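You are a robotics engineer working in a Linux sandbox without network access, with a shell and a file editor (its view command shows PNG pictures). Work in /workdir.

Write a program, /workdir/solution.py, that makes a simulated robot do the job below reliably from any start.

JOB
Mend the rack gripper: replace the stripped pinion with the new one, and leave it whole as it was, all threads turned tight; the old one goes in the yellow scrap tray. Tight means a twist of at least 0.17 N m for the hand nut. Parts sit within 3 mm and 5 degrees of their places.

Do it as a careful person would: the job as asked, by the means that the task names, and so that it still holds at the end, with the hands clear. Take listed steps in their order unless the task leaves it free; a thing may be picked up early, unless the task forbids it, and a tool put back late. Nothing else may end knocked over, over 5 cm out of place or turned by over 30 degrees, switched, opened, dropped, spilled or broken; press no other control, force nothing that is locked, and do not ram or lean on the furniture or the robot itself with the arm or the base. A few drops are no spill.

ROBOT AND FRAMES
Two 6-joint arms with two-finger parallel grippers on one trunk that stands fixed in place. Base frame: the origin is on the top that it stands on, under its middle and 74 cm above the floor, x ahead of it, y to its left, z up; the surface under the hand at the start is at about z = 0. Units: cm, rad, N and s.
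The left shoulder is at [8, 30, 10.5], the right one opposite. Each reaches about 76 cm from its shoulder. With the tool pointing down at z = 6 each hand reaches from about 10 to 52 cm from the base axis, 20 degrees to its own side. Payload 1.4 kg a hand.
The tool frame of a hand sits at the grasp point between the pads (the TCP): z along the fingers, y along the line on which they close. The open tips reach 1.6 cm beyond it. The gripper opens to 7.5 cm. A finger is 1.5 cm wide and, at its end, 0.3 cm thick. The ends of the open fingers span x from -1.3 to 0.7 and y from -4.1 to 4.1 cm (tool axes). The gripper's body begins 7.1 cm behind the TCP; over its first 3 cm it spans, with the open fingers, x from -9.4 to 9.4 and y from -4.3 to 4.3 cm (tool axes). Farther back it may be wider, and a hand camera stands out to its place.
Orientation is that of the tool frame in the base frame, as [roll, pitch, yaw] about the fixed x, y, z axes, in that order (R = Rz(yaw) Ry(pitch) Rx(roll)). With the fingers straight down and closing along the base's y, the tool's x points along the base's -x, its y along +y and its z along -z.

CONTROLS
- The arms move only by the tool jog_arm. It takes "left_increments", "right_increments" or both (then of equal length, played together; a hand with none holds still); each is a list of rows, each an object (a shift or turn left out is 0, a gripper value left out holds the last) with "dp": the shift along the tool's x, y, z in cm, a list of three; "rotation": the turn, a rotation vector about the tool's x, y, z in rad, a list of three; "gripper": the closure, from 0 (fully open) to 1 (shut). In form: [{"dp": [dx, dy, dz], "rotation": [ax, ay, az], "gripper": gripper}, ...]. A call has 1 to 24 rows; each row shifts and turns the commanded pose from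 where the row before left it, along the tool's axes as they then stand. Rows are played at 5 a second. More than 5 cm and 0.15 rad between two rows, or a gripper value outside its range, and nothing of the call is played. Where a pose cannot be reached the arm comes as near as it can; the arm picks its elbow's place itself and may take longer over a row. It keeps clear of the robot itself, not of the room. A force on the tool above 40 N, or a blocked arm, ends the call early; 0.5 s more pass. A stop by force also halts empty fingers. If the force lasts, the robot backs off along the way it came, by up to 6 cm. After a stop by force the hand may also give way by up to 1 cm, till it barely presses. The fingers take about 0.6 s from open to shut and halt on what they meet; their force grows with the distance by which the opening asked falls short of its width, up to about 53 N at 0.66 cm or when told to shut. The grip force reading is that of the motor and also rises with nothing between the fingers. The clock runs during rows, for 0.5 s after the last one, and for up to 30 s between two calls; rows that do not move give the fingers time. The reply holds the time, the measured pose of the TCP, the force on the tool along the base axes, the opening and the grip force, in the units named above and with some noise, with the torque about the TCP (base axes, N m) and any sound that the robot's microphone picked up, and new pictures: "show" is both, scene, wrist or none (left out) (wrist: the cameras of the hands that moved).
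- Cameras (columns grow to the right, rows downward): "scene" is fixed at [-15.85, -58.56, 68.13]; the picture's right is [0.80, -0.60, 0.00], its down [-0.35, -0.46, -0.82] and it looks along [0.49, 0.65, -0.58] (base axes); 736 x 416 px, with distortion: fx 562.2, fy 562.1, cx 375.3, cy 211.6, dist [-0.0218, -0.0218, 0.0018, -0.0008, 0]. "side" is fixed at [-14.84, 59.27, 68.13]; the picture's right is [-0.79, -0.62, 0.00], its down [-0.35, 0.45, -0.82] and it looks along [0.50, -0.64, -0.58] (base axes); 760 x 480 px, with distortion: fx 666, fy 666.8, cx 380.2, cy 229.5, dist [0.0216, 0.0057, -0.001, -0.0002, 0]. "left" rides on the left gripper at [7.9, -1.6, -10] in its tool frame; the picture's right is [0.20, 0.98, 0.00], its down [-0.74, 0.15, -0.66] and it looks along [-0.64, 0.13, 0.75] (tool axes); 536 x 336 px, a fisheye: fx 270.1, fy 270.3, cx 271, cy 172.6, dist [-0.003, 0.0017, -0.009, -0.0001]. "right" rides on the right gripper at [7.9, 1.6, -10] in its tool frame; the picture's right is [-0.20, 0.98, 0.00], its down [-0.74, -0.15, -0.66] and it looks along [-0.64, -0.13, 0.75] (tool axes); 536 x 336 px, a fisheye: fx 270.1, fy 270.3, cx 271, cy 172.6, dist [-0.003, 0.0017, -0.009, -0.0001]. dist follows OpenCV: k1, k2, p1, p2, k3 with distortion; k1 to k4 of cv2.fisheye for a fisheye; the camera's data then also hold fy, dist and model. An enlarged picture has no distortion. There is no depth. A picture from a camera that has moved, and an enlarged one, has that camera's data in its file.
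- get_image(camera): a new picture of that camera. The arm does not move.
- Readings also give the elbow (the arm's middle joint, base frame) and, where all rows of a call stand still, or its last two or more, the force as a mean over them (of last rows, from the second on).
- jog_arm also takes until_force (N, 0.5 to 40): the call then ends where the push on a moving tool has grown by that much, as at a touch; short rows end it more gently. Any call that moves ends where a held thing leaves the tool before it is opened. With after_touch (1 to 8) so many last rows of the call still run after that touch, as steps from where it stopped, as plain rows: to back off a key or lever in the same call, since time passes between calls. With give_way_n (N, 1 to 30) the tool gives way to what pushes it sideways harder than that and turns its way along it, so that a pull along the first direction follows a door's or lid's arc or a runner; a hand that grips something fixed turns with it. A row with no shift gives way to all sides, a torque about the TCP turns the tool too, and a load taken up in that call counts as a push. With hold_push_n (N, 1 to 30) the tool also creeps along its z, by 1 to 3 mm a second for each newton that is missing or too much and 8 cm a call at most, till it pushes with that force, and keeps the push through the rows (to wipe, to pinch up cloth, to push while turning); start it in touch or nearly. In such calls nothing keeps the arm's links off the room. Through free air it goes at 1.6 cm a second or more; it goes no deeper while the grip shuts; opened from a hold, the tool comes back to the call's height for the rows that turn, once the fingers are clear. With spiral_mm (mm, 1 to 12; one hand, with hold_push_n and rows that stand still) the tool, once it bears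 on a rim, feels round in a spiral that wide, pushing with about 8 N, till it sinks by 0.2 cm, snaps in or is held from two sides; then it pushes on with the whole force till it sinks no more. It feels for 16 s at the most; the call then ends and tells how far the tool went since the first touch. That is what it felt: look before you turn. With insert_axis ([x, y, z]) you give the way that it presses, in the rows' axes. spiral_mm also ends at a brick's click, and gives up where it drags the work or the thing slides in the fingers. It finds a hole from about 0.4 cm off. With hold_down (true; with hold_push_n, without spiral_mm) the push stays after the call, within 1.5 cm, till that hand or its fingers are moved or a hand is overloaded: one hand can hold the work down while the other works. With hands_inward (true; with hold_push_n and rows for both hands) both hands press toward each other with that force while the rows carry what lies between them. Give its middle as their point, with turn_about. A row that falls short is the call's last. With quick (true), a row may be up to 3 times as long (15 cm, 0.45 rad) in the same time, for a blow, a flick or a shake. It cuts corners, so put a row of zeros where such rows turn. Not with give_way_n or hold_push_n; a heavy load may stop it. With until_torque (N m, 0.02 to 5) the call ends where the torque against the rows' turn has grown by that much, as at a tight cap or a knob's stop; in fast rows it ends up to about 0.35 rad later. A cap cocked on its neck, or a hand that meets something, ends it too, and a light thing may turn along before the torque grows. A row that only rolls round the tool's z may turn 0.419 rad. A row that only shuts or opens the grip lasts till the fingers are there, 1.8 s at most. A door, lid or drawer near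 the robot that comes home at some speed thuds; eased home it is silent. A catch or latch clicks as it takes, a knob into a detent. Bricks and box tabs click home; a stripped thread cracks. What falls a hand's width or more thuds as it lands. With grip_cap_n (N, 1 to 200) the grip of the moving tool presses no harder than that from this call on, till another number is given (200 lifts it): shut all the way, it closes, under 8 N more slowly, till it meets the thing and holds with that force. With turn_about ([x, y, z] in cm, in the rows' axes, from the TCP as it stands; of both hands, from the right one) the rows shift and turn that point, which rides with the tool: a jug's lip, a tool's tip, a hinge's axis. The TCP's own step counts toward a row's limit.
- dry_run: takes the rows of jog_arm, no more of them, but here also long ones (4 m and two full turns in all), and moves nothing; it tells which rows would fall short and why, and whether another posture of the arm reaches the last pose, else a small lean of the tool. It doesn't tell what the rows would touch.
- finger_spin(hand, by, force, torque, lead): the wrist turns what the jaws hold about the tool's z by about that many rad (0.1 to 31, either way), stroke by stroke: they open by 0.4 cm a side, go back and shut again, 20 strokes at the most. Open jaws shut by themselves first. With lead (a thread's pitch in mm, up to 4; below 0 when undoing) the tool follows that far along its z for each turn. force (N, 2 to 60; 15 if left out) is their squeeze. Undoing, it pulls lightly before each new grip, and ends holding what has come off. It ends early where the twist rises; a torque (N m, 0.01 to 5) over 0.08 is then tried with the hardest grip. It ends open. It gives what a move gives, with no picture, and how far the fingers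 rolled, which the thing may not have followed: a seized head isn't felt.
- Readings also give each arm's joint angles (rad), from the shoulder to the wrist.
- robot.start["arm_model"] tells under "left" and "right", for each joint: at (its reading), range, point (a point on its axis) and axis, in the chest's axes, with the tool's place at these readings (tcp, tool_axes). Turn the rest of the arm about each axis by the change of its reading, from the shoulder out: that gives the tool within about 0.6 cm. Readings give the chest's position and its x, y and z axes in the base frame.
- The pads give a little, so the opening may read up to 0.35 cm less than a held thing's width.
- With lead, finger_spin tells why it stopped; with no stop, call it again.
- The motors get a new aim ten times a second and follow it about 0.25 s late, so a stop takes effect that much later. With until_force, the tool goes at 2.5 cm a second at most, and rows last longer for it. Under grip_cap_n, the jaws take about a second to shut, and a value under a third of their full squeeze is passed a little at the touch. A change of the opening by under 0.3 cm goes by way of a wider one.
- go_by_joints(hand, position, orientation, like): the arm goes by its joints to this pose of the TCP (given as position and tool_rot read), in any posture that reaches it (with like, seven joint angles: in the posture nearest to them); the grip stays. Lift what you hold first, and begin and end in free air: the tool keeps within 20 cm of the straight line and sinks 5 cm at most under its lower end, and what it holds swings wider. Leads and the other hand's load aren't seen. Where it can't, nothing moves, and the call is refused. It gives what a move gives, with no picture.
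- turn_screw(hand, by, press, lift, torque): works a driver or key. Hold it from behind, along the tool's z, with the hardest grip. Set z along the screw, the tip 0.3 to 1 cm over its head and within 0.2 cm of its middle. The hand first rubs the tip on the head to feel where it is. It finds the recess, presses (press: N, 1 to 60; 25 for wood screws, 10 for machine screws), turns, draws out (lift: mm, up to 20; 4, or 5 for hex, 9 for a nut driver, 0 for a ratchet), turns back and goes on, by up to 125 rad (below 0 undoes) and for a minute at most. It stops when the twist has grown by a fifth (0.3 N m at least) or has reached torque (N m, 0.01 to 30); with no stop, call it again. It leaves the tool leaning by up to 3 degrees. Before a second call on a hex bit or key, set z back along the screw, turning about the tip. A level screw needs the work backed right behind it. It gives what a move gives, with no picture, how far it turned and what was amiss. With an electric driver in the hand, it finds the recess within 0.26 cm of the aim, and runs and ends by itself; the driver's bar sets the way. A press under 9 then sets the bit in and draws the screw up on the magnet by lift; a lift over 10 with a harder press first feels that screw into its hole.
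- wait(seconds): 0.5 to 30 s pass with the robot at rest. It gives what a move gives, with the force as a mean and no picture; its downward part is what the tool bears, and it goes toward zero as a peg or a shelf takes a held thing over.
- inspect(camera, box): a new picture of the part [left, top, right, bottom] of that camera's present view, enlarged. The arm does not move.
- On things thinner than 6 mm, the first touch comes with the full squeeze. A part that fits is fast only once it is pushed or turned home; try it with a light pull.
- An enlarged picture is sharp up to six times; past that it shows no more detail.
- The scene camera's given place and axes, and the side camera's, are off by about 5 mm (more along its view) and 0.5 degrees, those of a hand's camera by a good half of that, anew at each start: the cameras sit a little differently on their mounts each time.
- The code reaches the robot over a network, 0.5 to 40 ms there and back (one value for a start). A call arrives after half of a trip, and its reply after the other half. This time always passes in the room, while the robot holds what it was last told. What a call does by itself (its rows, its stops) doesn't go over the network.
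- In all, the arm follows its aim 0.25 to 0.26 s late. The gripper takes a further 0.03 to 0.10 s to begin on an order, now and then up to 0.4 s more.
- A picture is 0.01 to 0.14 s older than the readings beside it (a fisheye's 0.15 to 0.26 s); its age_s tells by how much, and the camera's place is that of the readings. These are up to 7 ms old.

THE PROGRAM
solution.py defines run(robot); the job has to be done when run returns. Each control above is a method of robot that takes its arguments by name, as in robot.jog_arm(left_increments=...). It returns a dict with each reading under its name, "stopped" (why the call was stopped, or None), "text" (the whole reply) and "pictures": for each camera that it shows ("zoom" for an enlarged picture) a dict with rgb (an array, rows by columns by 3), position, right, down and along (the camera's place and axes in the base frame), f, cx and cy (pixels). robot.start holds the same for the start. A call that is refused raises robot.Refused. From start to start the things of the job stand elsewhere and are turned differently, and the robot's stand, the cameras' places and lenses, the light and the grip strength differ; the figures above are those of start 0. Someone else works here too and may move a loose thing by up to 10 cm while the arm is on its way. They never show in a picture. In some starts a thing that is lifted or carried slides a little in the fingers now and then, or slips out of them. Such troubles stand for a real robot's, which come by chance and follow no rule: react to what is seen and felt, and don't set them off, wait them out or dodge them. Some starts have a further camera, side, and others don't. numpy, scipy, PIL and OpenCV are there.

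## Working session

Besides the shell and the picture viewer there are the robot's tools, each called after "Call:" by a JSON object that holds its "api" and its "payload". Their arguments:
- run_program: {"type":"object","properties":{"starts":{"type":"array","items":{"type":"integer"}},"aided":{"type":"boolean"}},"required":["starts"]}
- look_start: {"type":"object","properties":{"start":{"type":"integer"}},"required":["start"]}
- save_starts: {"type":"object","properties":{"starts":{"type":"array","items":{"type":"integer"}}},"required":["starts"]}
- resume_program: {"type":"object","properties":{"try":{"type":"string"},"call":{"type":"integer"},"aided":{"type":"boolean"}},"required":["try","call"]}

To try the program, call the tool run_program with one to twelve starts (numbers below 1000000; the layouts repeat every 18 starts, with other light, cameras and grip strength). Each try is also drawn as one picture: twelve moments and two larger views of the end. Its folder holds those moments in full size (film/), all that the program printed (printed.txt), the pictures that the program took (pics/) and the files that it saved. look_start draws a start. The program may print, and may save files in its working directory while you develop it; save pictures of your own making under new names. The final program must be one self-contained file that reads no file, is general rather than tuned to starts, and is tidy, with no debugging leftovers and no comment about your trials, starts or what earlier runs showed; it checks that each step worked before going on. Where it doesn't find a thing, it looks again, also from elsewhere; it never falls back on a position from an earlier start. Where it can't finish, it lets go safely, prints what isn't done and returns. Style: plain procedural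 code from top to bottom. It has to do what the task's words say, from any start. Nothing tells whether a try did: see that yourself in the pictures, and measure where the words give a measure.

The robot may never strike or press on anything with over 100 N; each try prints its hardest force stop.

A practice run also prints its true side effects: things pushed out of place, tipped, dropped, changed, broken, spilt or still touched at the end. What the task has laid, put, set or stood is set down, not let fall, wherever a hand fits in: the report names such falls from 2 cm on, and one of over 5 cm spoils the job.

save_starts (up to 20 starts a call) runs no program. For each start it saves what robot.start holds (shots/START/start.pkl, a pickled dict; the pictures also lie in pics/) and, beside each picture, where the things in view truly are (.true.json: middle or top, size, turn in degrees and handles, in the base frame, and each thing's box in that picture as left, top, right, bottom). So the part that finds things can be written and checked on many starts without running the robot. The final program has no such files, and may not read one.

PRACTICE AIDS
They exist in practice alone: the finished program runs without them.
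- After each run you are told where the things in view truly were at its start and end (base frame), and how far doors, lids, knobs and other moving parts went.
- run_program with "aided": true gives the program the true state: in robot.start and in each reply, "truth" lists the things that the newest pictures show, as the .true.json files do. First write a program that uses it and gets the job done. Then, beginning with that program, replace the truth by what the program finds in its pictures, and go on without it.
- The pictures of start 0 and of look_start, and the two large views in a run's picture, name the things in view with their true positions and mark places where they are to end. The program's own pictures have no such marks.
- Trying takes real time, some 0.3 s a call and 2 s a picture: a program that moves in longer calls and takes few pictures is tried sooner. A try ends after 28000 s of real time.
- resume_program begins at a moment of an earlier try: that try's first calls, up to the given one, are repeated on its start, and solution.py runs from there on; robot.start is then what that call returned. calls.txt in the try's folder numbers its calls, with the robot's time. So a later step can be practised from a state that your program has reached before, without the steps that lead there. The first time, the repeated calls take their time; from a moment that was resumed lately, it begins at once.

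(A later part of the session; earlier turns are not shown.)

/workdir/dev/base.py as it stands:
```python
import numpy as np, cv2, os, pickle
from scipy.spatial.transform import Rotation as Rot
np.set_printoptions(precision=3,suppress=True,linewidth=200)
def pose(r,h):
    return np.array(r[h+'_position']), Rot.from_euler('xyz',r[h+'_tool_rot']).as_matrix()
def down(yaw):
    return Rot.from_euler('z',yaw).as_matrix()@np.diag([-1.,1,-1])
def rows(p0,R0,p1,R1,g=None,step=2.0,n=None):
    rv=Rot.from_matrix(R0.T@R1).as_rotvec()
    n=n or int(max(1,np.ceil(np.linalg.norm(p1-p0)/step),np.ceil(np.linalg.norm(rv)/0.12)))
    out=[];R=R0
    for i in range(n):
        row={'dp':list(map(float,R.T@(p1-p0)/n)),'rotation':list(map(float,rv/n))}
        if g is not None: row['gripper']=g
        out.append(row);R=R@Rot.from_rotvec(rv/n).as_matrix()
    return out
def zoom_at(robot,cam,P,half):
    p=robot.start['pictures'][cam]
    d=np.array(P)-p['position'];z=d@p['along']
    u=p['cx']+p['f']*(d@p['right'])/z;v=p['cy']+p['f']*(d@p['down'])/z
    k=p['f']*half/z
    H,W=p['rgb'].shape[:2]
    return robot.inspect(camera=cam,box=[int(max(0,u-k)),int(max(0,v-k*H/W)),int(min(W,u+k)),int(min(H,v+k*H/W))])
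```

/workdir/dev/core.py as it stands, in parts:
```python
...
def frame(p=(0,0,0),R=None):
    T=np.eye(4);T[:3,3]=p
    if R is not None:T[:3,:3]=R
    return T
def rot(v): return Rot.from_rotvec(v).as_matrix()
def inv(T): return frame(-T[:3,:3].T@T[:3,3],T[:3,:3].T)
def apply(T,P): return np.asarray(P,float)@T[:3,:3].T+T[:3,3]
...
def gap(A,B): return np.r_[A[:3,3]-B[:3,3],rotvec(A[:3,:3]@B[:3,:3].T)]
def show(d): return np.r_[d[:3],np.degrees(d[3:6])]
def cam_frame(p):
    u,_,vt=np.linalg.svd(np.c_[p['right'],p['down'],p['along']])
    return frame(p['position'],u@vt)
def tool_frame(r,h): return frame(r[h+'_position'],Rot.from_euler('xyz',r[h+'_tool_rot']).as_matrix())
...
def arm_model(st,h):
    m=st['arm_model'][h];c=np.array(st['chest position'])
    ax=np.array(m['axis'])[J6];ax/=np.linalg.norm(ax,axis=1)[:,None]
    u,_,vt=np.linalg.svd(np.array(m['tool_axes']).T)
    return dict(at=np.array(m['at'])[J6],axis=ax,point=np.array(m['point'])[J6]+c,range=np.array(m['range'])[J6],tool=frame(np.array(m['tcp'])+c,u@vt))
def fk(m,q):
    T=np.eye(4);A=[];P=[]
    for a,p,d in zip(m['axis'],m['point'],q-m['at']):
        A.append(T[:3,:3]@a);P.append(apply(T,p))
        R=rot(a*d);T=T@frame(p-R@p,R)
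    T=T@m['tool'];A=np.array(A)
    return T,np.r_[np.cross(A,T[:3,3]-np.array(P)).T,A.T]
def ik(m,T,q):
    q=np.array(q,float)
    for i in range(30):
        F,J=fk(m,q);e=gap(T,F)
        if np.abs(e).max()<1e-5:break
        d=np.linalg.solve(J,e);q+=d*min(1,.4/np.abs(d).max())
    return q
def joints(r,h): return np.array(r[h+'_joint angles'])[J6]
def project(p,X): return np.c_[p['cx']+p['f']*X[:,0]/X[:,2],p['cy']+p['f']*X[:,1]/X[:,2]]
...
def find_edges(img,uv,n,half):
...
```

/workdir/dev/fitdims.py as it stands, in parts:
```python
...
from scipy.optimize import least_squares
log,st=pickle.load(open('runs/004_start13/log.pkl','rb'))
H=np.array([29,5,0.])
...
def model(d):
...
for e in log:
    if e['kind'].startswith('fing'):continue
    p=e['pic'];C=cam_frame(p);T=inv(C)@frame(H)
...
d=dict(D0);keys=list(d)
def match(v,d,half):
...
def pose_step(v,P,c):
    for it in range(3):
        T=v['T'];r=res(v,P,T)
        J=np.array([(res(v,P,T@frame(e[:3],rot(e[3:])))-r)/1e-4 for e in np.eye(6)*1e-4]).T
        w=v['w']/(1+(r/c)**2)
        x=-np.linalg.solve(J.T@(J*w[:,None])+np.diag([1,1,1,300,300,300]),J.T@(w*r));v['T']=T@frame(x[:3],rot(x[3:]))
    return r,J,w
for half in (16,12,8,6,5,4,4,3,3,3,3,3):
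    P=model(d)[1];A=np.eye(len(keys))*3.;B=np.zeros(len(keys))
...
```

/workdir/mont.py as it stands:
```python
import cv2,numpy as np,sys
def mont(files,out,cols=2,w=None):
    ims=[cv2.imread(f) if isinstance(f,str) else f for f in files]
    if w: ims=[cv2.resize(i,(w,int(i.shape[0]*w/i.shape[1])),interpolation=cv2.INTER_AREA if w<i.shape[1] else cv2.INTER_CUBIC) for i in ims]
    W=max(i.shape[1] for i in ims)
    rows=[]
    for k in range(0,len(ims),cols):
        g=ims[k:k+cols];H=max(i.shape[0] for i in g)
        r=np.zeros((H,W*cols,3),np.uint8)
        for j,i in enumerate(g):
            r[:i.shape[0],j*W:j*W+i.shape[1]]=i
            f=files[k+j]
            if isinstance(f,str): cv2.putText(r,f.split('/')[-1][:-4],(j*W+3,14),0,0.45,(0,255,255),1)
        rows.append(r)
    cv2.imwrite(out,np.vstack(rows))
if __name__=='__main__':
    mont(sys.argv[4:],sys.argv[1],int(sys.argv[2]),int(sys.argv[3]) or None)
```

View /workdir/v/a.png

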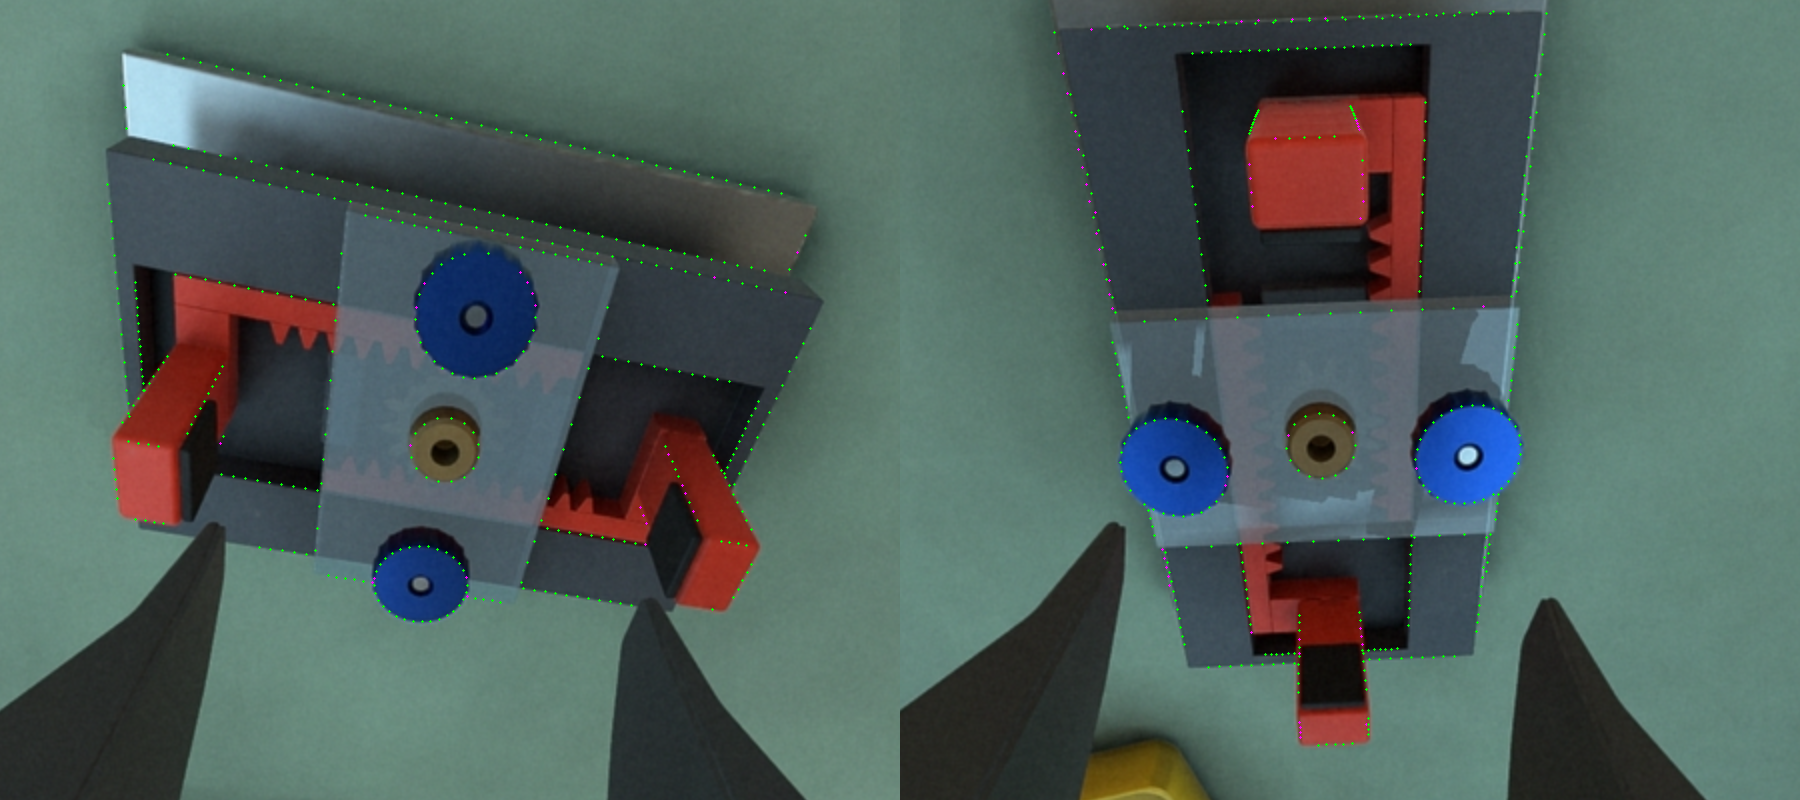

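```bash
cd /workdir; cat > solution.py <<'E'
import sys; sys.path.insert(0,'/workdir/dev')
from base import rows,down,zoom_at
from core import *
def run(robot):
    log=[]
    T={t['name']:t for t in robot.start['truth']}
    H=np.array(T['gripper housing']['centre']);H[2]=0
    h='left';m=arm_model(robot.start,h)
    r=robot.jog_arm(left_increments=[{}]*3)
    C=[tool_frame(r,h)]
    def go(T1,**k):
        rs=rows(C[0][:3,3],C[0][:3,:3],T1[:3,3],T1[:3,:3],**k)+[{}]
        while rs:
            r=robot.jog_arm(**{h+'_increments':rs[:24]}); rs=rs[24:]
        C[0]=T1.copy()
        return r
    print(robot.dry_run(left_increments=[{'dp':[0,0,-1]},{'dp':[0,0,-20]}]))
    go(frame([30,20,13.5],down(0)))
    T0=frame(H+[0,0,13.],down(0))
    r=robot.go_by_joints(hand=h,position=[30,18,13.5],orientation=[np.pi,0,np.pi]);print(r['text']);C[0]=frame([30,18,13.5],down(0))
    r=go(T0)
    q0=ik(m,T0,joints(r,h))
    for j in range(6):
        seq=list(range(1,7))+list(range(5,-7,-1))+list(range(-5,1))
        for k in seq:
            q=q0.copy();q[j]+=k*(0.004 if j<3 else .008)
            r=go(fk(m,q)[0],n=1)
            e=dict(kind=h,r=r,q=q,j=j)
            if k%2==0: e['pic']=robot.inspect(camera=h,box=[130,0,410,230])['pictures']['zoom']
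            log.append(e)
    go(frame([24,22,13.5],down(0)))
    for g in (0,.33,.66,1):
        r=go(C[0],g=g,n=4); z=robot.inspect(camera=h,box=[180,60,360,230]); log.append(dict(kind='fing'+h,pic=z['pictures']['zoom'],r=r));print(r[h+'_opening'])
    z=robot.inspect(camera=h,box=[240,110,300,170])
    go(C[0],g=0,n=4)
    p=robot.start['pictures']['scene'];P=np.array([28,16,20.]);d=P-p['position'];d/=np.linalg.norm(d)
    zt=np.array([0,0,-1.]);zt-=d*(zt@d);zt/=np.linalg.norm(zt)
    for R in (np.c_[np.cross(d,zt),d,zt],np.c_[-d,np.cross(zt,-d),zt]):
        try:
            r=robot.go_by_joints(hand=h,position=list(P),orientation=list(Rot.from_matrix(R).as_euler('xyz')))
            z=zoom_at(robot,'scene',P-zt*3,13);log.append(dict(kind='fingscene',pic=z['pictures']['zoom'],r=r))
        except robot.Refused as e: print(e)
    pickle.dump((log,robot.start),open('log.pkl','wb'))
E
```

```text
(no output)
```

Call:
{"api": "run_program", "payload": {"starts": [13], "aided": true}}

```text
start 13: the program ran to its end; ended at 150 s after 234 calls; force stops 0; side effects: none; picture: runs/005_start13/film.png
truly, at the start (base frame, cm): finger rack middle [29.7, 6.8, 7.0], turned -90.0 degrees; finger rack middle [28.3, 3.2, 7.0], turned 90.0 degrees; new pinion middle [29.1, 23.7, 1.2], turned -11.0 degrees; gear cover middle [29.0, 5.0, 5.6], turned -90.0 degrees; hand nut middle [25.7, 5.0, 6.6], turned -90.0 degrees; hand nut middle [32.3, 5.0, 6.6], turned -90.0 degrees; stripped pinion middle [29.0, 5.0, 5.3], turned -90.0 degrees; yellow scrap tray top [18.9, -17.3, 0.4], turned -75.0 degrees; scrap tray middle [18.9, -17.3, 1.5], turned -75.0 degrees; gripper housing middle [29.0, 5.0, 3.6], turned -90.0 degrees; parts bin middle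 [62.0, -47.0, 6.3], turned -94.0 degrees; leaflet middle [62.6, -2.1, 13.3], turned -88.0 degrees; steel parts dish middle [63.0, 55.0, 2.1], turned -90.0 degrees
truly, at the end (base frame, cm): finger rack middle [29.7, 6.8, 7.0], turned -90.0 degrees; finger rack middle [28.3, 3.2, 7.0], turned 90.0 degrees; new pinion middle [29.1, 23.7, 1.2], turned -11.0 degrees; gear cover middle [29.0, 5.0, 5.6], turned -90.0 degrees; hand nut middle [25.7, 5.0, 6.6], turned -90.0 degrees; hand nut middle [32.3, 5.0, 6.6], turned -90.0 degrees; stripped pinion middle [29.0, 5.0, 5.3], turned -90.0 degrees; yellow scrap tray top [18.9, -17.3, 0.4], turned -75.0 degrees; gripper housing middle [29.0, 5.0, 3.6], turned -90.0 degrees; scrap tray middle [18.9, -17.3, 1.5], turned -75.0 degrees; parts bin middle [62.0, -47.0, 6.3], turned -94.0 degrees; leaflet middle [62.6, -2.1, 13.3], turned -88.0 degrees
e from here)', 'truth': [{'name': 'finger rack', 'centre': [29.7, 6.8, 7.0], 'size': [9.2, 3.2, 5.8], 'yaw': -90.0, 'tilt': 0, 'foot_top_z': [4.1, 9.9]}, {'name': 'finger rack', 'centre': [28.3, 3.2, 7.0], 'size': [9.2, 3.2, 5.8], 'yaw': 90.0, 'tilt': 0, 'foot_top_z': [4.1, 9.9]}, {'name': 'new pinion', 'centre': [29.1, 23.7, 1.2], 'size': [3.1, 3.2, 2.4], 'yaw': -11.0, 'tilt': 0, 'foot_top_z': [0.0, 2.4]}, {'name': 'gear cover', 'centre': [29.0, 5.0, 5.6], 'size': [5.6, 8.8, 0.8], 'yaw': -90.0, 'tilt': 0, 'foot_top_z': [5.2, 6.0]}, {'name': 'hand nut', 'centre': [25.7, 5.0, 6.6], 'size': [2.5, 2.5, 1.3], 'yaw': -90.0, 'tilt': 0, 'foot_top_z': [6.0, 7.3]}, {'name': 'hand nut', 'centre': [32.3, 5.0, 6.6], 'size': [2.5, 2.5, 1.3], 'yaw': -90.0, 'tilt': 0, 'foot_top_z': [6.0, 7.3]}, {'name': 'stripped pinion', 'centre': [29.0, 5.0, 5.3], 'size': [3.1, 3.2, 2.4], 'yaw': -90.0, 'tilt':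 0, 'foot_top_z': [4.1, 6.5]}, {'name': 'yellow scrap tray', 'top': [18.9, -17.3, 0.4], 'size': [11.2, 9.2], 'yaw': -75.0}, {'name': 'scrap tray', 'centre': [18.9, -17.3, 1.5], 'size': [12.0, 10.0, 3.0], 'yaw': -75.0, 'tilt': 0, 'foot_top_z': [0.0, 3.0]}, {'name': 'gripper housing', 'centre': [29.0, 5.0, 3.6], 'size': [17.0, 11.0, 7.2], 'yaw': -90.0, 'tilt': 0, 'foot_top_z': [0.0, 7.2]}, {'name': 'parts bin', 'centre': [62.0, -47.0, 6.3], 'size': [15.0, 23.5, 12.5], 'yaw': -94.0, 'tilt': 0, 'foot_top_z': [0.0, 12.5], 'handles': [[50.6, -46.2, 6.5]]}, {'name': 'leaflet', 'centre': [62.6, -2.1, 13.3], 'size': [42.0, 19.3, 26.5], 'yaw': -88.0, 'tilt': 0, 'foot_top_z': [0.0, 26.5]}, {'name': 'steel parts dish', 'centre': [63.0, 55.0, 2.1], 'size': [15.0, 14.6, 4.2], 'yaw': -90.0, 'tilt': 0, 'foot_top_z': [0.0, 4.2]}], 'pictures': {}}
clock: 4.0
left_position: [29.84, 18.14, 13.55]
left_tool_rot: [-3.131, -0.005, 3.14]
left_force: [-3.1, 1.3, -1.1]
left_moment: [-0.03, 0.01, -0.04]
left_opening: 7.5
left_grasp_force: 0.1
left_joint angles: [0.391, 0.131, 0.0, 1.646, 1.367, 1.559, 0.389]
left_elbow: [10.98, 27.89, 36.7]
right_position: [39.69, -29.56, 12.5]
right_tool_rot: [3.135, -0.017, 3.14]
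right_force: [0.5, -0.1, 0.2]
right_moment: [0.01, -0.03, -0.01]
right_opening: 7.5
right_grasp_force: 0.0
right_joint angles: [0.009, 0.445, 0.0, 1.283, 1.431, 1.564, 0.01]
right_elbow: [19.4, -29.9, 34.34]
chest position: [-0.0, 0.02, 10.49]
chest axes: [[1.0, 0.0, 0.0], [0.0, 1.0, 0.0], [0.0, 0.0, 1.0]]
7.5
5.01
2.6
0.0
it found no way there; nothing moved
it found no way there; nothing moved
```

```bash
cd /workdir; cat runs/005*/printed.txt | cut -c1-700; cd runs/005*/pics; python3 /workdir/mont.py /workdir/v/a.png 3 0 $(ls *zoom.png | tail -3)
```

```text
{'stopped': None, 'text': 'left hand would fall short: row 2 (row 2: joint 4 at its end (1 is at the shoulder); short by 17.9 cm and 0.0 rad; no clear posture reaches the last pose from here)', 'left hand would fall short': 'row 2 (row 2: joint 4 at its end (1 is at the shoulder); short by 17.9 cm and 0.0 rad; no clear posture reaches the last pose from here)', 'truth': [{'name': 'finger rack', 'centre': [29.7, 6.8, 7.0], 'size': [9.2, 3.2, 5.8], 'yaw': -90.0, 'tilt': 0, 'foot_top_z': [4.1, 9.9]}, {'name': 'finger rack', 'centre': [28.3, 3.2, 7.0], 'size': [9.2, 3.2, 5.8], 'yaw': 90.0, 'tilt': 0, 'foot_top_z': [4.1, 9.9]}, {'name': 'new pinion', 'centre': [29.1, 23.7, 1.2], 'size': [3.1, 3.2
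clock: 4.0
left_position: [29.84, 18.14, 13.55]
left_tool_rot: [-3.131, -0.005, 3.14]
left_force: [-3.1, 1.3, -1.1]
left_moment: [-0.03, 0.01, -0.04]
left_opening: 7.5
left_grasp_force: 0.1
left_joint angles: [0.391, 0.131, 0.0, 1.646, 1.367, 1.559, 0.389]
left_elbow: [10.98, 27.89, 36.7]
right_position: [39.69, -29.56, 12.5]
right_tool_rot: [3.135, -0.017, 3.14]
right_force: [0.5, -0.1, 0.2]
right_moment: [0.01, -0.03, -0.01]
right_opening: 7.5
right_grasp_force: 0.0
right_joint angles: [0.009, 0.445, 0.0, 1.283, 1.431, 1.564, 0.01]
right_elbow: [19.4, -29.9, 34.34]
chest position: [-0.0, 0.02, 10.49]
chest axes: [[1.0, 0.0, 0.0], [0.0, 1.0, 0.0], [0.0, 0.0, 1.0]]
7.5
5.01
2.6
0.0
it found no way there; nothing moved
it found no way there; nothing moved
```

View /workdir/v/a.png

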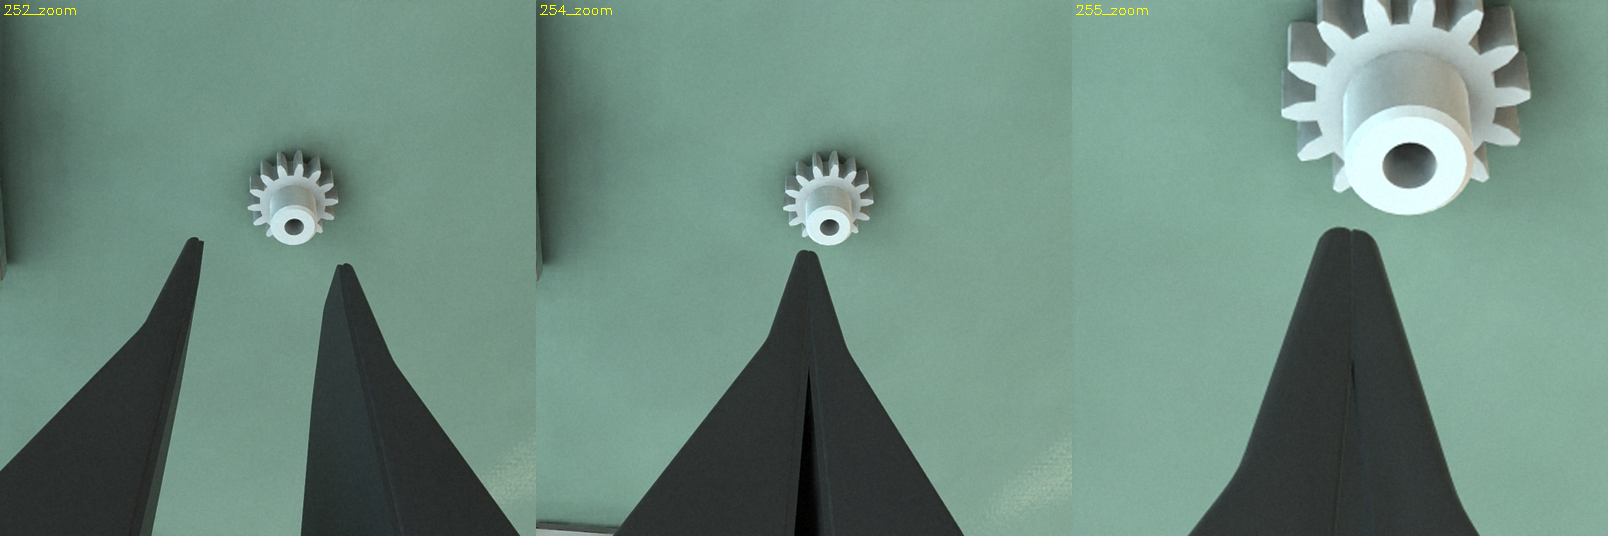

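```bash
cd /workdir; cat > dev/t2.py <<'E'
import sys; sys.path.insert(0,'/workdir/dev')
src=open('/workdir/dev/fitdims.py').read()
src=src[:src.index('for half in (16')].replace('004_start13','005_start13').replace("if e['kind'].startswith('fing'):continue","if e['kind'].startswith('fing') or 'pic' not in e:continue")
exec(src)
d.update(hx=4.39,hy=7.59,px=2.33,py=7.2,hz=3.68,bz=.8,rn=1.18,fx=.85,fy0=5.18,fy1=6.38,hub=.8,hubz=6.45)
P=model(d)[1]
for v in views:
    for half in(16,12,8,5,3,3):match(v,d,half);pose_step(v,P,half/4)
    v['e']['true']=frame(H)@inv(v['T'])
m=arm_model(st,'left')
import matplotlib
E
sed -i '$d' dev/t2.py; cat >> dev/t2.py <<'E'
ref=None
for e in log:
    if 'j' not in e:continue
    T=tool_frame(e['r'],'left');qm=ik(m,T,joints(e['r'],'left'))
    s='j%d cmd %7.1f  cmd-meas '%(e['j'],1000*(e['q'][e['j']]-log[-5]['q'][e['j']]))+np.array2string(1000*(e['q']-qm),precision=1)
    if 'true' in e:
        TC=inv(cam_frame(e['pic']))@T;qt=ik(m,e['true']@TC,qm)
        if ref is None:ref=qt-qm;print(ref*1000)
        s+=' hidden '+np.array2string(1000*(qt-qm-ref),precision=1)
        print(s)
print(np.std([ik(m,tool_frame(e['r'],'left'),joints(e['r'],'left'))-joints(e['r'],'left') for e in log if 'j' in e],axis=0)*1000)
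E
python3 dev/t2.py
```

```text
[ 24.613 -27.257  26.796 -23.591  43.106   4.216]
j0 cmd     8.0  cmd-meas [ 4.9  7.7 -6.4  2.9  7.7  3.5] hidden [0. 0. 0. 0. 0. 0.]
j0 cmd    16.0  cmd-meas [ 4.5  5.5 -3.3  5.1  5.   2.1] hidden [0.4 0.2 0.9 0.2 0.8 0.9]
j0 cmd    24.0  cmd-meas [ 3.4  6.4 -3.8  1.1  4.1  2. ] hidden [ 0.3 -0.   1.3  0.3 -0.2  0.8]
j0 cmd    16.0  cmd-meas [-1.7  4.  -1.4 -0.9  3.3  1.9] hidden [ 4.   0.4 -0.4  0.5  1.4  0.6]
j0 cmd     8.0  cmd-meas [-2.3  4.8 -0.7 -0.3  4.1  0.3] hidden [ 5.5 -0.1  1.1  0.3  2.3  1. ]
j0 cmd     0.0  cmd-meas [-7.   3.7 -0.5 -0.7 -0.2  0.6] hidden [ 5.3  0.5 -1.1  1.8  0.4  0.1]
j0 cmd    -8.0  cmd-meas [-3.9  4.7 -2.6  1.8  1.3 -1.5] hidden [ 4.7  1.1 -1.7  2.8  0.2 -0.2]
j0 cmd   -16.0  cmd-meas [-3.2  4.4 -2.5  0.6  2.7  0.2] hidden [ 4.1  1.8 -2.3  2.8 -0.2 -1.2]
j0 cmd   -24.0  cmd-meas [-1.4  3.3 -1.   0.1  2.7 -0. ] hidden [ 3.7  1.3 -2.3  3.6 -0.1 -1.1]
j0 cmd   -16.0  cmd-meas [ 1.5  5.4 -3.1  1.7  1.3 -2. ] hidden [-0.8  2.4 -2.8  2.9 -0.5 -1.5]
j0 cmd    -8.0  cmd-meas [ 5.2  3.8 -2.1  0.7  2.7  0.6] hidden [-1.3  2.6 -4.1  4.2 -0.2 -0.5]
j0 cmd     0.0  cmd-meas [ 6.3  3.7 -1.6  0.3  2.7  0.7] hidden [-1.2  1.4 -1.5  2.2  0.1 -0.2]
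j1 cmd     8.0  cmd-meas [ 4.9 10.9 -0.9  0.4  2.7 -0.7] hidden [-0.7  0.7 -0.8  1.7  0.2 -0.4]
j1 cmd    16.0  cmd-meas [ 3.5  8.2  0.5 -0.3  2.1 -0.1] hidden [-1.7  1.  -1.4  2.3 -0.4 -1.3]
j1 cmd    24.0  cmd-meas [ 2.1  6.8  0.5 -2.1  0.2 -1.4] hidden [-1.5  0.7 -0.2  0.3 -0.4 -1. ]
j1 cmd    16.0  cmd-meas [ 2.7 -3.3  2.6 -3.7  1.5 -0.8] hidden [-1.2  1.  -0.   0.3  0.3 -0.8]
j1 cmd     8.0  cmd-meas [ 2.1 -9.9  1.8 -2.8  0.2 -1.4] hidden [-1.2  1.7 -0.4 -0.  -0.1 -1.1]
j1 cmd     0.0  cmd-meas [  2.  -14.3  -0.4   0.1   1.7   0.5] hidden [-0.5  2.  -1.2  1.5  0.1 -0.3]
j1 cmd    -8.0  cmd-meas [  2.3 -11.6   2.2  -0.4   1.    0.7] hidden [-0.5  2.1 -1.7  1.1 -0.4 -1.1]
j1 cmd   -16.0  cmd-meas [  2.9 -12.2   0.8   1.4   2.1   1.3] hidden [ 0.2  1.5 -1.   1.9  0.1  0.2]
j1 cmd   -24.0  cmd-meas [  2.8 -18.3   0.5  -0.2   2.1   1.2] hidden [-0.4  2.2 -0.6  0.8 -0.6 -0.9]
j1 cmd   -16.0  cmd-meas [  2.8 -10.3   0.5  -0.2   2.1   1.2] hidden [ 0.3  1.8 -0.9  1.4  0.1 -0.2]
j1 cmd    -8.0  cmd-meas [ 3.9 -2.5  0.2 -0.5  2.8  0.3] hidden [ 0.9  1.2 -0.6  0.9  0.4 -0.4]
j1 cmd     0.0  cmd-meas [2.2 4.5 1.5 1.4 2.2 0.6] hidden [-0.2  1.  -0.4  1.5  0.6 -0.3]
j2 cmd     8.0  cmd-meas [3.4 4.9 3.1 1.  1.2 0.8] hidden [ 1.9  0.7 -0.9  1.1  0.6  0.3]
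j2 cmd    16.0  cmd-meas [ 3.2  4.   5.9 -0.1  0.7 -0.4] hidden [ 0.2  0.6 -0.9  0.6 -0.2  0.1]
j2 cmd    24.0  cmd-meas [4.1 5.  4.3 2.1 2.5 0.5] hidden [ 1.4  0.2  0.1 -0.2  0.4 -0.2]
j2 cmd    16.0  cmd-meas [ 2.1  1.4 -1.  -0.5  0.3 -1.5] hidden [ 0.7 -0.7  1.3 -1.5  0.7  0.4]
j2 cmd     8.0  cmd-meas [ 1.6  1.  -1.8 -0.1  0.6  0.1] hidden [ 0.6  1.  -1.   1.7  1.   0.6]
j2 cmd     0.0  cmd-meas [ 1.4  0.7 -4.7  0.7  0.8 -0.2] hidden [-0.7  1.3 -1.9  2.1 -0.3 -0.6]
j2 cmd    -8.0  cmd-meas [ 0.6  1.  -6.7  0.2 -0.2 -1. ] hidden [-0.6  1.4 -1.3  1.6 -0.1 -0.8]
j2 cmd   -16.0  cmd-meas [ 0.9 -0.3 -0.5 -2.7  0.3 -0.7] hidden [-0.7  2.4 -2.2  2.9  0.  -1.3]
j2 cmd   -24.0  cmd-meas [ 1.3  0.6 -8.7 -2.2  1.7 -0.2] hidden [-0.8  2.8 -2.7  2.9  0.  -1.2]
j2 cmd   -16.0  cmd-meas [ 2.6  0.2 -0.1 -2.3  1.7 -0.9] hidden [ 0.8  1.9 -2.   2.3  0.6 -0.4]
j2 cmd    -8.0  cmd-meas [ 1.3  0.3  6.2 -2.1  0.3 -0.3] hidden [ 0.2  2.3 -2.   2.5  0.3 -1. ]
j2 cmd     0.0  cmd-meas [ 1.9  1.2  4.9  0.6  1.4 -1.7] hidden [ 1.8  2.3 -2.8  3.5  1.1  0.3]
j3 cmd    16.0  cmd-meas [ 1.1  0.1  5.3  1.6  0.6 -0.5] hidden [-0.1  1.6 -1.8  2.  -0.   0.4]
j3 cmd    32.0  cmd-meas [ 1.4  0.7  3.9  5.7  0.  -0.1] hidden [ 0.2  1.6 -2.7  1.2 -0.5  0.8]
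j3 cmd    48.0  cmd-meas [ 1.  -0.4  4.8  2.1 -0.9 -0.2] hidden [ 0.8  0.6 -0.8 -1.9  0.6  1.9]
j3 cmd    32.0  cmd-meas [ 1.7 -0.2  4.3 -6.5  0.8  0.4] hidden [ 0.8  0.8 -0.5  0.5  0.6  1.6]
j3 cmd    16.0  cmd-meas [ 3.9  0.7  2.8 -5.   1.6  0.4] hidden [ 2.4  1.  -1.5  1.2  0.8  0.7]
j3 cmd     0.0  cmd-meas [  0.7   0.3   3.5 -12.7   0.6  -0.9] hidden [-0.6  1.  -1.8  2.9 -0.1 -0.5]
j3 cmd   -16.0  cmd-meas [ 2.8  1.5  2.4 -3.3  1.9 -0.8] hidden [ 2.2  1.6 -2.   3.   1.  -0.5]
j3 cmd   -32.0  cmd-meas [ 0.2  1.5  2.4 -7.2  0.3 -1.2] hidden [ 0.3  2.5 -2.2  3.4  0.  -1.1]
j3 cmd   -48.0  cmd-meas [-0.7 -0.1  4.4 -8.7  0.2 -1.8] hidden [-0.9  1.  -0.7  3.5  0.3 -2. ]
j3 cmd   -32.0  cmd-meas [ 1.4  1.3  2.2  6.6  1.5 -1.7] hidden [ 1.3  2.4 -2.   2.9  1.  -1.1]
j3 cmd   -16.0  cmd-meas [-0.2 -0.6  3.8  0.2  0.6 -1.7] hidden [-0.8  1.  -0.4  1.  -0.5 -1.4]
j3 cmd     0.0  cmd-meas [ 1.1  1.1  1.6 11.1  1.7 -0.4] hidden [ 1.6  2.2 -2.5  2.   0.9 -0.7]
j4 cmd    16.0  cmd-meas [ 1.6  0.4  2.3  3.6  8.1 -0.9] hidden [ 0.5  1.6 -1.8  1.9 -1.5 -0.3]
j4 cmd    32.0  cmd-meas [ 3.2 -0.1  2.4  5.2 13.5 -0.4] hidden [ 2.2  2.1 -2.8  3.1 -1.4 -0.3]
j4 cmd    48.0  cmd-meas [ 1.  -0.2  2.3  4.3  6.1 -0.9] hidden [ 0.8  3.6 -3.8  3.7 -2.   0.1]
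j4 cmd    32.0  cmd-meas [ 0.8 -0.9  3.   0.5 -3.7 -1.1] hidden [ 1.6  2.2 -3.3  3.2  1.2  0.4]
j4 cmd    16.0  cmd-meas [-0.4  0.7  1.7  1.1 -8.3  0.1] hidden [ 0.2  2.2 -2.6  2.   3.1 -0.1]
j4 cmd     0.0  cmd-meas [ 1.   0.6  1.6  1.9 -5.9 -0.6] hidden [ 1.6  1.7 -1.3  1.2  1.5 -0.2]
j4 cmd   -16.0  cmd-meas [ 0.3 -0.7  3.8 -0.1 -9.8 -1.3] hidden [ 0.1  1.7 -1.4  1.1  1.9 -0.5]
j4 cmd   -32.0  cmd-meas [ 2.1 -0.2  2.4  1.3 -7.4  0.3] hidden [ 3.   1.8 -1.8  1.3  9.2  0.4]
j4 cmd   -48.0  cmd-meas [-0.4 -0.1  2.2  1.5 -8.5 -0.3] hidden [ 1.2  1.  -1.4  1.1  2.8  0.2]
j4 cmd   -32.0  cmd-meas [-0.4  0.9 -0.2  3.8  4.  -1.1] hidden [ 0.2  0.9 -0.7  1.   0.7 -0.4]
j4 cmd   -16.0  cmd-meas [-0.1 -1.2  2.2  1.8  7.9  0.3] hidden [ 0.8  1.8 -3.   2.7 -0.6 -0.2]
j4 cmd     0.0  cmd-meas [-1.1 -1.3  2.6  1.8  3.4 -0.7] hidden [ 0.1  1.3 -1.7  1.7 -1.1 -0.6]
j5 cmd    16.0  cmd-meas [-0.2 -0.6  1.2  3.9  4.8 10.2] hidden [ 1.   1.8 -2.8  3.1  0.6 -1.5]
j5 cmd    32.0  cmd-meas [-0.2  1.7 -1.3  4.9  2.6  3.2] hidden [ 1.7  2.1 -1.8  2.5  0.1 -0.8]
j5 cmd    48.0  cmd-meas [-0.3 -0.   1.8  2.9  3.3  9.1] hidden [ 0.7  1.7 -1.2  2.1  0.7 -1.4]
j5 cmd    32.0  cmd-meas [ 0.  -0.2  1.9  2.2  4.  -3.6] hidden [ 0.7  3.2 -3.2  2.8  0.8  0.5]
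j5 cmd    16.0  cmd-meas [ 0.9  0.7  0.2  3.8  1.9 -7.7] hidden [ 1.6  1.2 -0.6  1.8  0.1  0.3]
j5 cmd     0.0  cmd-meas [ 0.7  1.5 -0.6  4.3  2.8 -2.9] hidden [ 2.4  1.9 -2.   2.3  0.8  3. ]
j5 cmd   -16.0  cmd-meas [ 0.8  1.7 -0.8  4.4  2.8 -8.6] hidden [ 2.1  1.  -1.2  2.1  0.7  0.3]
j5 cmd   -32.0  cmd-meas [ 0.6  1.4 -1.6  5.4  2.9 -3.8] hidden [ 2.7  2.6 -3.9  3.4  1.6  1.3]
j5 cmd   -48.0  cmd-meas [ 1.9  1.  -1.5  4.   4.3 -9.5] hidden [ 1.9  1.  -1.1  2.   1.   0.3]
j5 cmd   -32.0  cmd-meas [ 1.6  1.1 -1.5  4.   4.3  6.2] hidden [ 1.5  1.1 -1.   1.9  0.8 -0.3]
j5 cmd   -16.0  cmd-meas [ 1.2  1.  -0.7  3.3  4.2  5.8] hidden [ 1.9  1.2 -0.9  1.5  0.9 -0.4]
j5 cmd     0.0  cmd-meas [ 1.5  0.2  0.1  2.7  3.4 14.1] hidden [ 2.7  1.8 -1.7  2.   1.  -0.7]
[0.704 0.852 1.302 1.075 0.825 0.904]
```

```bash
cd /workdir; cat > dev/t3.py <<'E'
import sys; sys.path.insert(0,'/workdir/dev')
from core import *
from scipy.optimize import least_squares
out=pickle.load(open('dev/poses13.pkl','rb'))
log,st=pickle.load(open('runs/004_start13/log.pkl','rb'))
for h in('left','right'):
    m=arm_model(st,h);O=[o for o in out if o[0]==h and o[4]>.8]
    TC=inv(tool_frame(O[0][1],h))@O[0][3];print(TC)
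    Q=[ik(m,tool_frame(o[1],h),joints(o[1],h)) for o in O]
    def res(x):
        M=frame(x[6:9],rot(x[9:12]))@TC
        r=[gap(fk(m,q+x[:6])[0]@M@inv(TC),o[2]@inv(TC))/[.08,.08,.05,.003,.003,.003] for q,o in zip(Q,O)]
        return np.r_[np.ravel(r),x[:6]/.03,x[6:9]/.3,x[9:]/.005]
    s=least_squares(res,np.zeros(12),loss='soft_l1');print(h,s.x[:6]*1000,show(s.x[6:]),np.std(s.fun[:-12].reshape(-1,6),0))
    print(np.sqrt(np.diag(np.linalg.inv(s.jac.T@s.jac))))
# finger lines by triangulation over the openings
log5,_=pickle.load(open('runs/005_start13/log.pkl','rb'))
for h,L in(('left',[e for e in log5 if e['kind']=='fingleft']),('left',[e for e in log if e['kind']=='fingleft']),('right',[e for e in log if e['kind']=='fingright'])):
    print(h,[e['r'][h+'_opening'] for e in L])
    for side in(-1,1):
        rays=[]
        for e in L[:3]:
            p=e['pic'];g=p['rgb'][...,1].astype(float);TC=inv(tool_frame(e['r'],h))@cam_frame(p);op=e['r'][h+'_opening']
            u0=project(p,apply(inv(TC),[[.5,side*(op/2+.15),1.6]]))[0]
            mk=(cv2.GaussianBlur(g,(0,0),.7)<.5*(np.median(g)+np.percentile(g,5))).astype('u1')
            n,l,s,c=cv2.connectedComponentsWithStats(mk)
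            ub=project(p,apply(inv(TC),[[0,side*(op/2+.2),-2]]))[0].astype(int);k=l[ub[1],ub[0]]
            ys,xs=np.nonzero(l==k);t=ys.min();u=np.array([xs[ys<=t+3].mean(),t])
            d=TC[:3,:3]@[(u[0]-p['cx'])/p['f'],(u[1]-p['cy'])/p['f'],1];rays.append((TC[:3,3]-[0,side*op/2,0],d/np.linalg.norm(d)))
        A=sum(np.eye(3)-np.outer(d,d) for o,d in rays);b=sum((np.eye(3)-np.outer(d,d))@o for o,d in rays)
        print(side,np.linalg.solve(A,b))
E
python3 dev/t3.py
```

```text
[[ 0.202 -0.739 -0.643  7.898]
 [ 0.979  0.153  0.132 -1.758]
 [ 0.001 -0.657  0.754 -9.977]
 [ 0.     0.     0.     1.   ]]
left [ 26.489  -7.875   9.445 -18.276  36.996   4.704] [ 0.118  0.257 -0.147 -0.093 -0.234 -0.021] [1.11  0.791 0.986 1.164 1.311 0.938]
[0.001 0.002 0.008 0.008 0.001 0.005 0.036 0.04  0.198 0.001 0.001 0.005]
[[ -0.204  -0.738  -0.643   7.962]
 [  0.979  -0.153  -0.135   1.551]
 [  0.001  -0.657   0.754 -10.047]
 [  0.      0.      0.      1.   ]]
right [  9.171 -12.127  15.594 -18.523   0.949 -17.493] [ 0.221 -0.089  0.104 -0.094  0.089 -0.018] [1.038 0.878 1.332 0.725 1.331 1.189]
[0.001 0.002 0.007 0.006 0.001 0.005 0.037 0.044 0.158 0.001 0.001 0.005]
left [7.5, 5.01, 2.6, 0.0]
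-1 [ 6.483  0.364 -6.429]
1 [ 0.519 -0.129  1.676]
left [7.5, 4.51, 2.3, 0.0]
-1 [ 6.262  0.506 -6.711]
1 [ 0.412 -0.044  1.861]
right [7.5, 4.51, 2.3, 0.0]
-1 [0.285 0.014 1.514]
1 [ 6.353 -0.594 -7.056]
```

```bash
cd /workdir; cat > dev/t4.py <<'E'
import sys; sys.path.insert(0,'/workdir/dev')
from core import *
from scipy.optimize import least_squares
log,st=pickle.load(open('runs/004_start13/log.pkl','rb'))
log5,_=pickle.load(open('runs/005_start13/log.pkl','rb'))
V=[e for e in log+log5 if e['kind'].startswith('fing')]
def line(a,b,n):
    a=np.array(a,float);b=np.array(b,float);t=(np.arange(n)+.5)/n
    return a+t[:,None]*(b-a),np.tile((b-a)/np.linalg.norm(b-a),(n,1))
# x,y at fixed z levels
par=np.array([.45,.3, .6,.58, .6,.75, .9,1.9, -1.0,0, -3.2,0, .4,1.6])
def model(p,op):
    L=[]
    for s in(-1,1):
        f=lambda x,y,z:[x,s*(op/2+y),z]
        L+=[line(f(p[0],p[1],1.2),f(p[2],p[3],-.5),12),line(f(p[4],p[5],-1.3),f(p[6],p[7],-4),12),line(f(p[8],p[9],1.),f(p[10],p[11],-2.5),12),line(f(p[12],.1,p[13]),f(p[12],.2,p[13]),2)]
    return np.vstack([l[0] for l in L]),np.vstack([l[1] for l in L])
he={'left':[.118,.257,0,-.0016,-.004,0],'right':[.221,-.089,.0,-.0016,.0016,0]}
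x=np.r_[par,he['left'],he['right']]
def TCof(e,x):
    h=e['kind'][4:];k=x[14:20] if h=='left' else x[20:26]
    return inv(frame(k[:3],rot(k[3:]))@inv(tool_frame(e['r'],h))@cam_frame(e['pic'])),e['r'][h+'_opening']
for half in(20,14,10,6,4,3,3):
    for e in V:
        T,op=TCof(e,x);P,Tn=model(x,op);p=e['pic'];X=apply(T,P);uv=project(p,X);t=project(p,X+.01*Tn@T[:3,:3].T)-uv;t/=np.linalg.norm(t,axis=1)[:,None];n=np.c_[t[:,1],-t[:,0]]
        off,g=find_edges(np.sqrt(p['rgb'].astype('f4')/255)*255,uv,n,half);ok=(g>10)&(uv>5).all(1)&(uv<530).all(1)
        inner=np.tile(np.r_[np.zeros(24),np.ones(12),0,0],2)>0
        if op<4:ok&=~inner
        e.update(ok=ok,n=n[ok],tgt=(uv+n*off[:,None])[ok])
    def res(x):
        r=[]
        for e in V:
            T,op=TCof(e,x);r.append(((project(e['pic'],apply(T,model(x,op)[0][e['ok']]))-e['tgt'])*e['n']).sum(1))
        sg=[.03,.03,.3,.003,.003,.003]
        return np.r_[np.concatenate(r),(x[:14]-par)/.5,(x[13]-1.6)*100,(x[14:20]-he['left'])/sg,(x[20:]-he['right'])/sg]
    s=least_squares(res,x,loss='soft_l1',f_scale=half/6);x=s.x
    print(half,np.median(np.abs(s.fun)),x[:14],show(x[14:20]),show(x[20:]))
ims=[]
for e in (V[0],V[5],V[8]):
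    T,op=TCof(e,x);im=e['pic']['rgb'][:,:,::-1].copy()
    for u in project(e['pic'],apply(T,model(x,op)[0])):cv2.circle(im,tuple(np.round(u).astype(int)),1,(0,0,255),-1)
    ims.append(im)
cv2.imwrite('v/a.png',np.hstack(ims))
E
python3 dev/t4.py
```

```text
20 0.8941407957549022 [ 0.706  0.307  0.773  0.576  0.856  0.739  1.035  1.764 -1.236 -0.052 -4.135  0.08   0.797  1.6  ] [ 0.096  0.268  0.239  0.553 -0.425  0.774] [ 0.242 -0.184  0.505 -0.529  0.263 -0.556]
14 0.8812855416540568 [ 0.673  0.227  0.733  0.496  0.814  0.535  0.984  1.561 -0.922 -0.059 -3.833  0.094  0.448  1.6  ] [ 0.09   0.267 -0.289  0.583 -0.31   0.771] [ 0.248 -0.177 -0.021 -0.521  0.158 -0.38 ]
10 0.9351463614412586 [ 0.693  0.228  0.74   0.502  0.805  0.584  0.98   1.58  -0.886 -0.058 -3.87   0.083  0.489  1.6  ] [ 0.092  0.269 -0.233  0.523 -0.304  0.741] [ 0.245 -0.182  0.042 -0.431  0.158 -0.389]
6 0.885252182853681 [ 0.686  0.236  0.74   0.504  0.816  0.578  0.977  1.594 -0.937 -0.053 -3.924  0.09   0.508  1.6  ] [ 0.092  0.269 -0.21   0.578 -0.283  0.784] [ 0.244 -0.181  0.067 -0.435  0.137 -0.428]
4 0.8684244742186231 [ 0.678  0.239  0.738  0.501  0.813  0.571  0.978  1.589 -0.955 -0.051 -3.942  0.095  0.503  1.6  ] [ 0.09   0.268 -0.221  0.627 -0.265  0.81 ] [ 0.243 -0.18   0.058 -0.445  0.121 -0.462]
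3 0.778972448032706 [ 0.685  0.235  0.737  0.497  0.818  0.57   0.972  1.597 -0.949 -0.055 -3.967  0.097  0.512  1.6  ] [ 0.089  0.273 -0.205  0.619 -0.257  0.869] [ 0.24  -0.181  0.075 -0.432  0.115 -0.47 ]
3 0.7474671926121818 [ 0.685  0.232  0.747  0.487  0.82   0.562  0.966  1.595 -0.921 -0.059 -3.951  0.096  0.502  1.6  ] [ 0.09   0.274 -0.221  0.588 -0.255  0.882] [ 0.239 -0.179  0.06  -0.439  0.112 -0.427]
```

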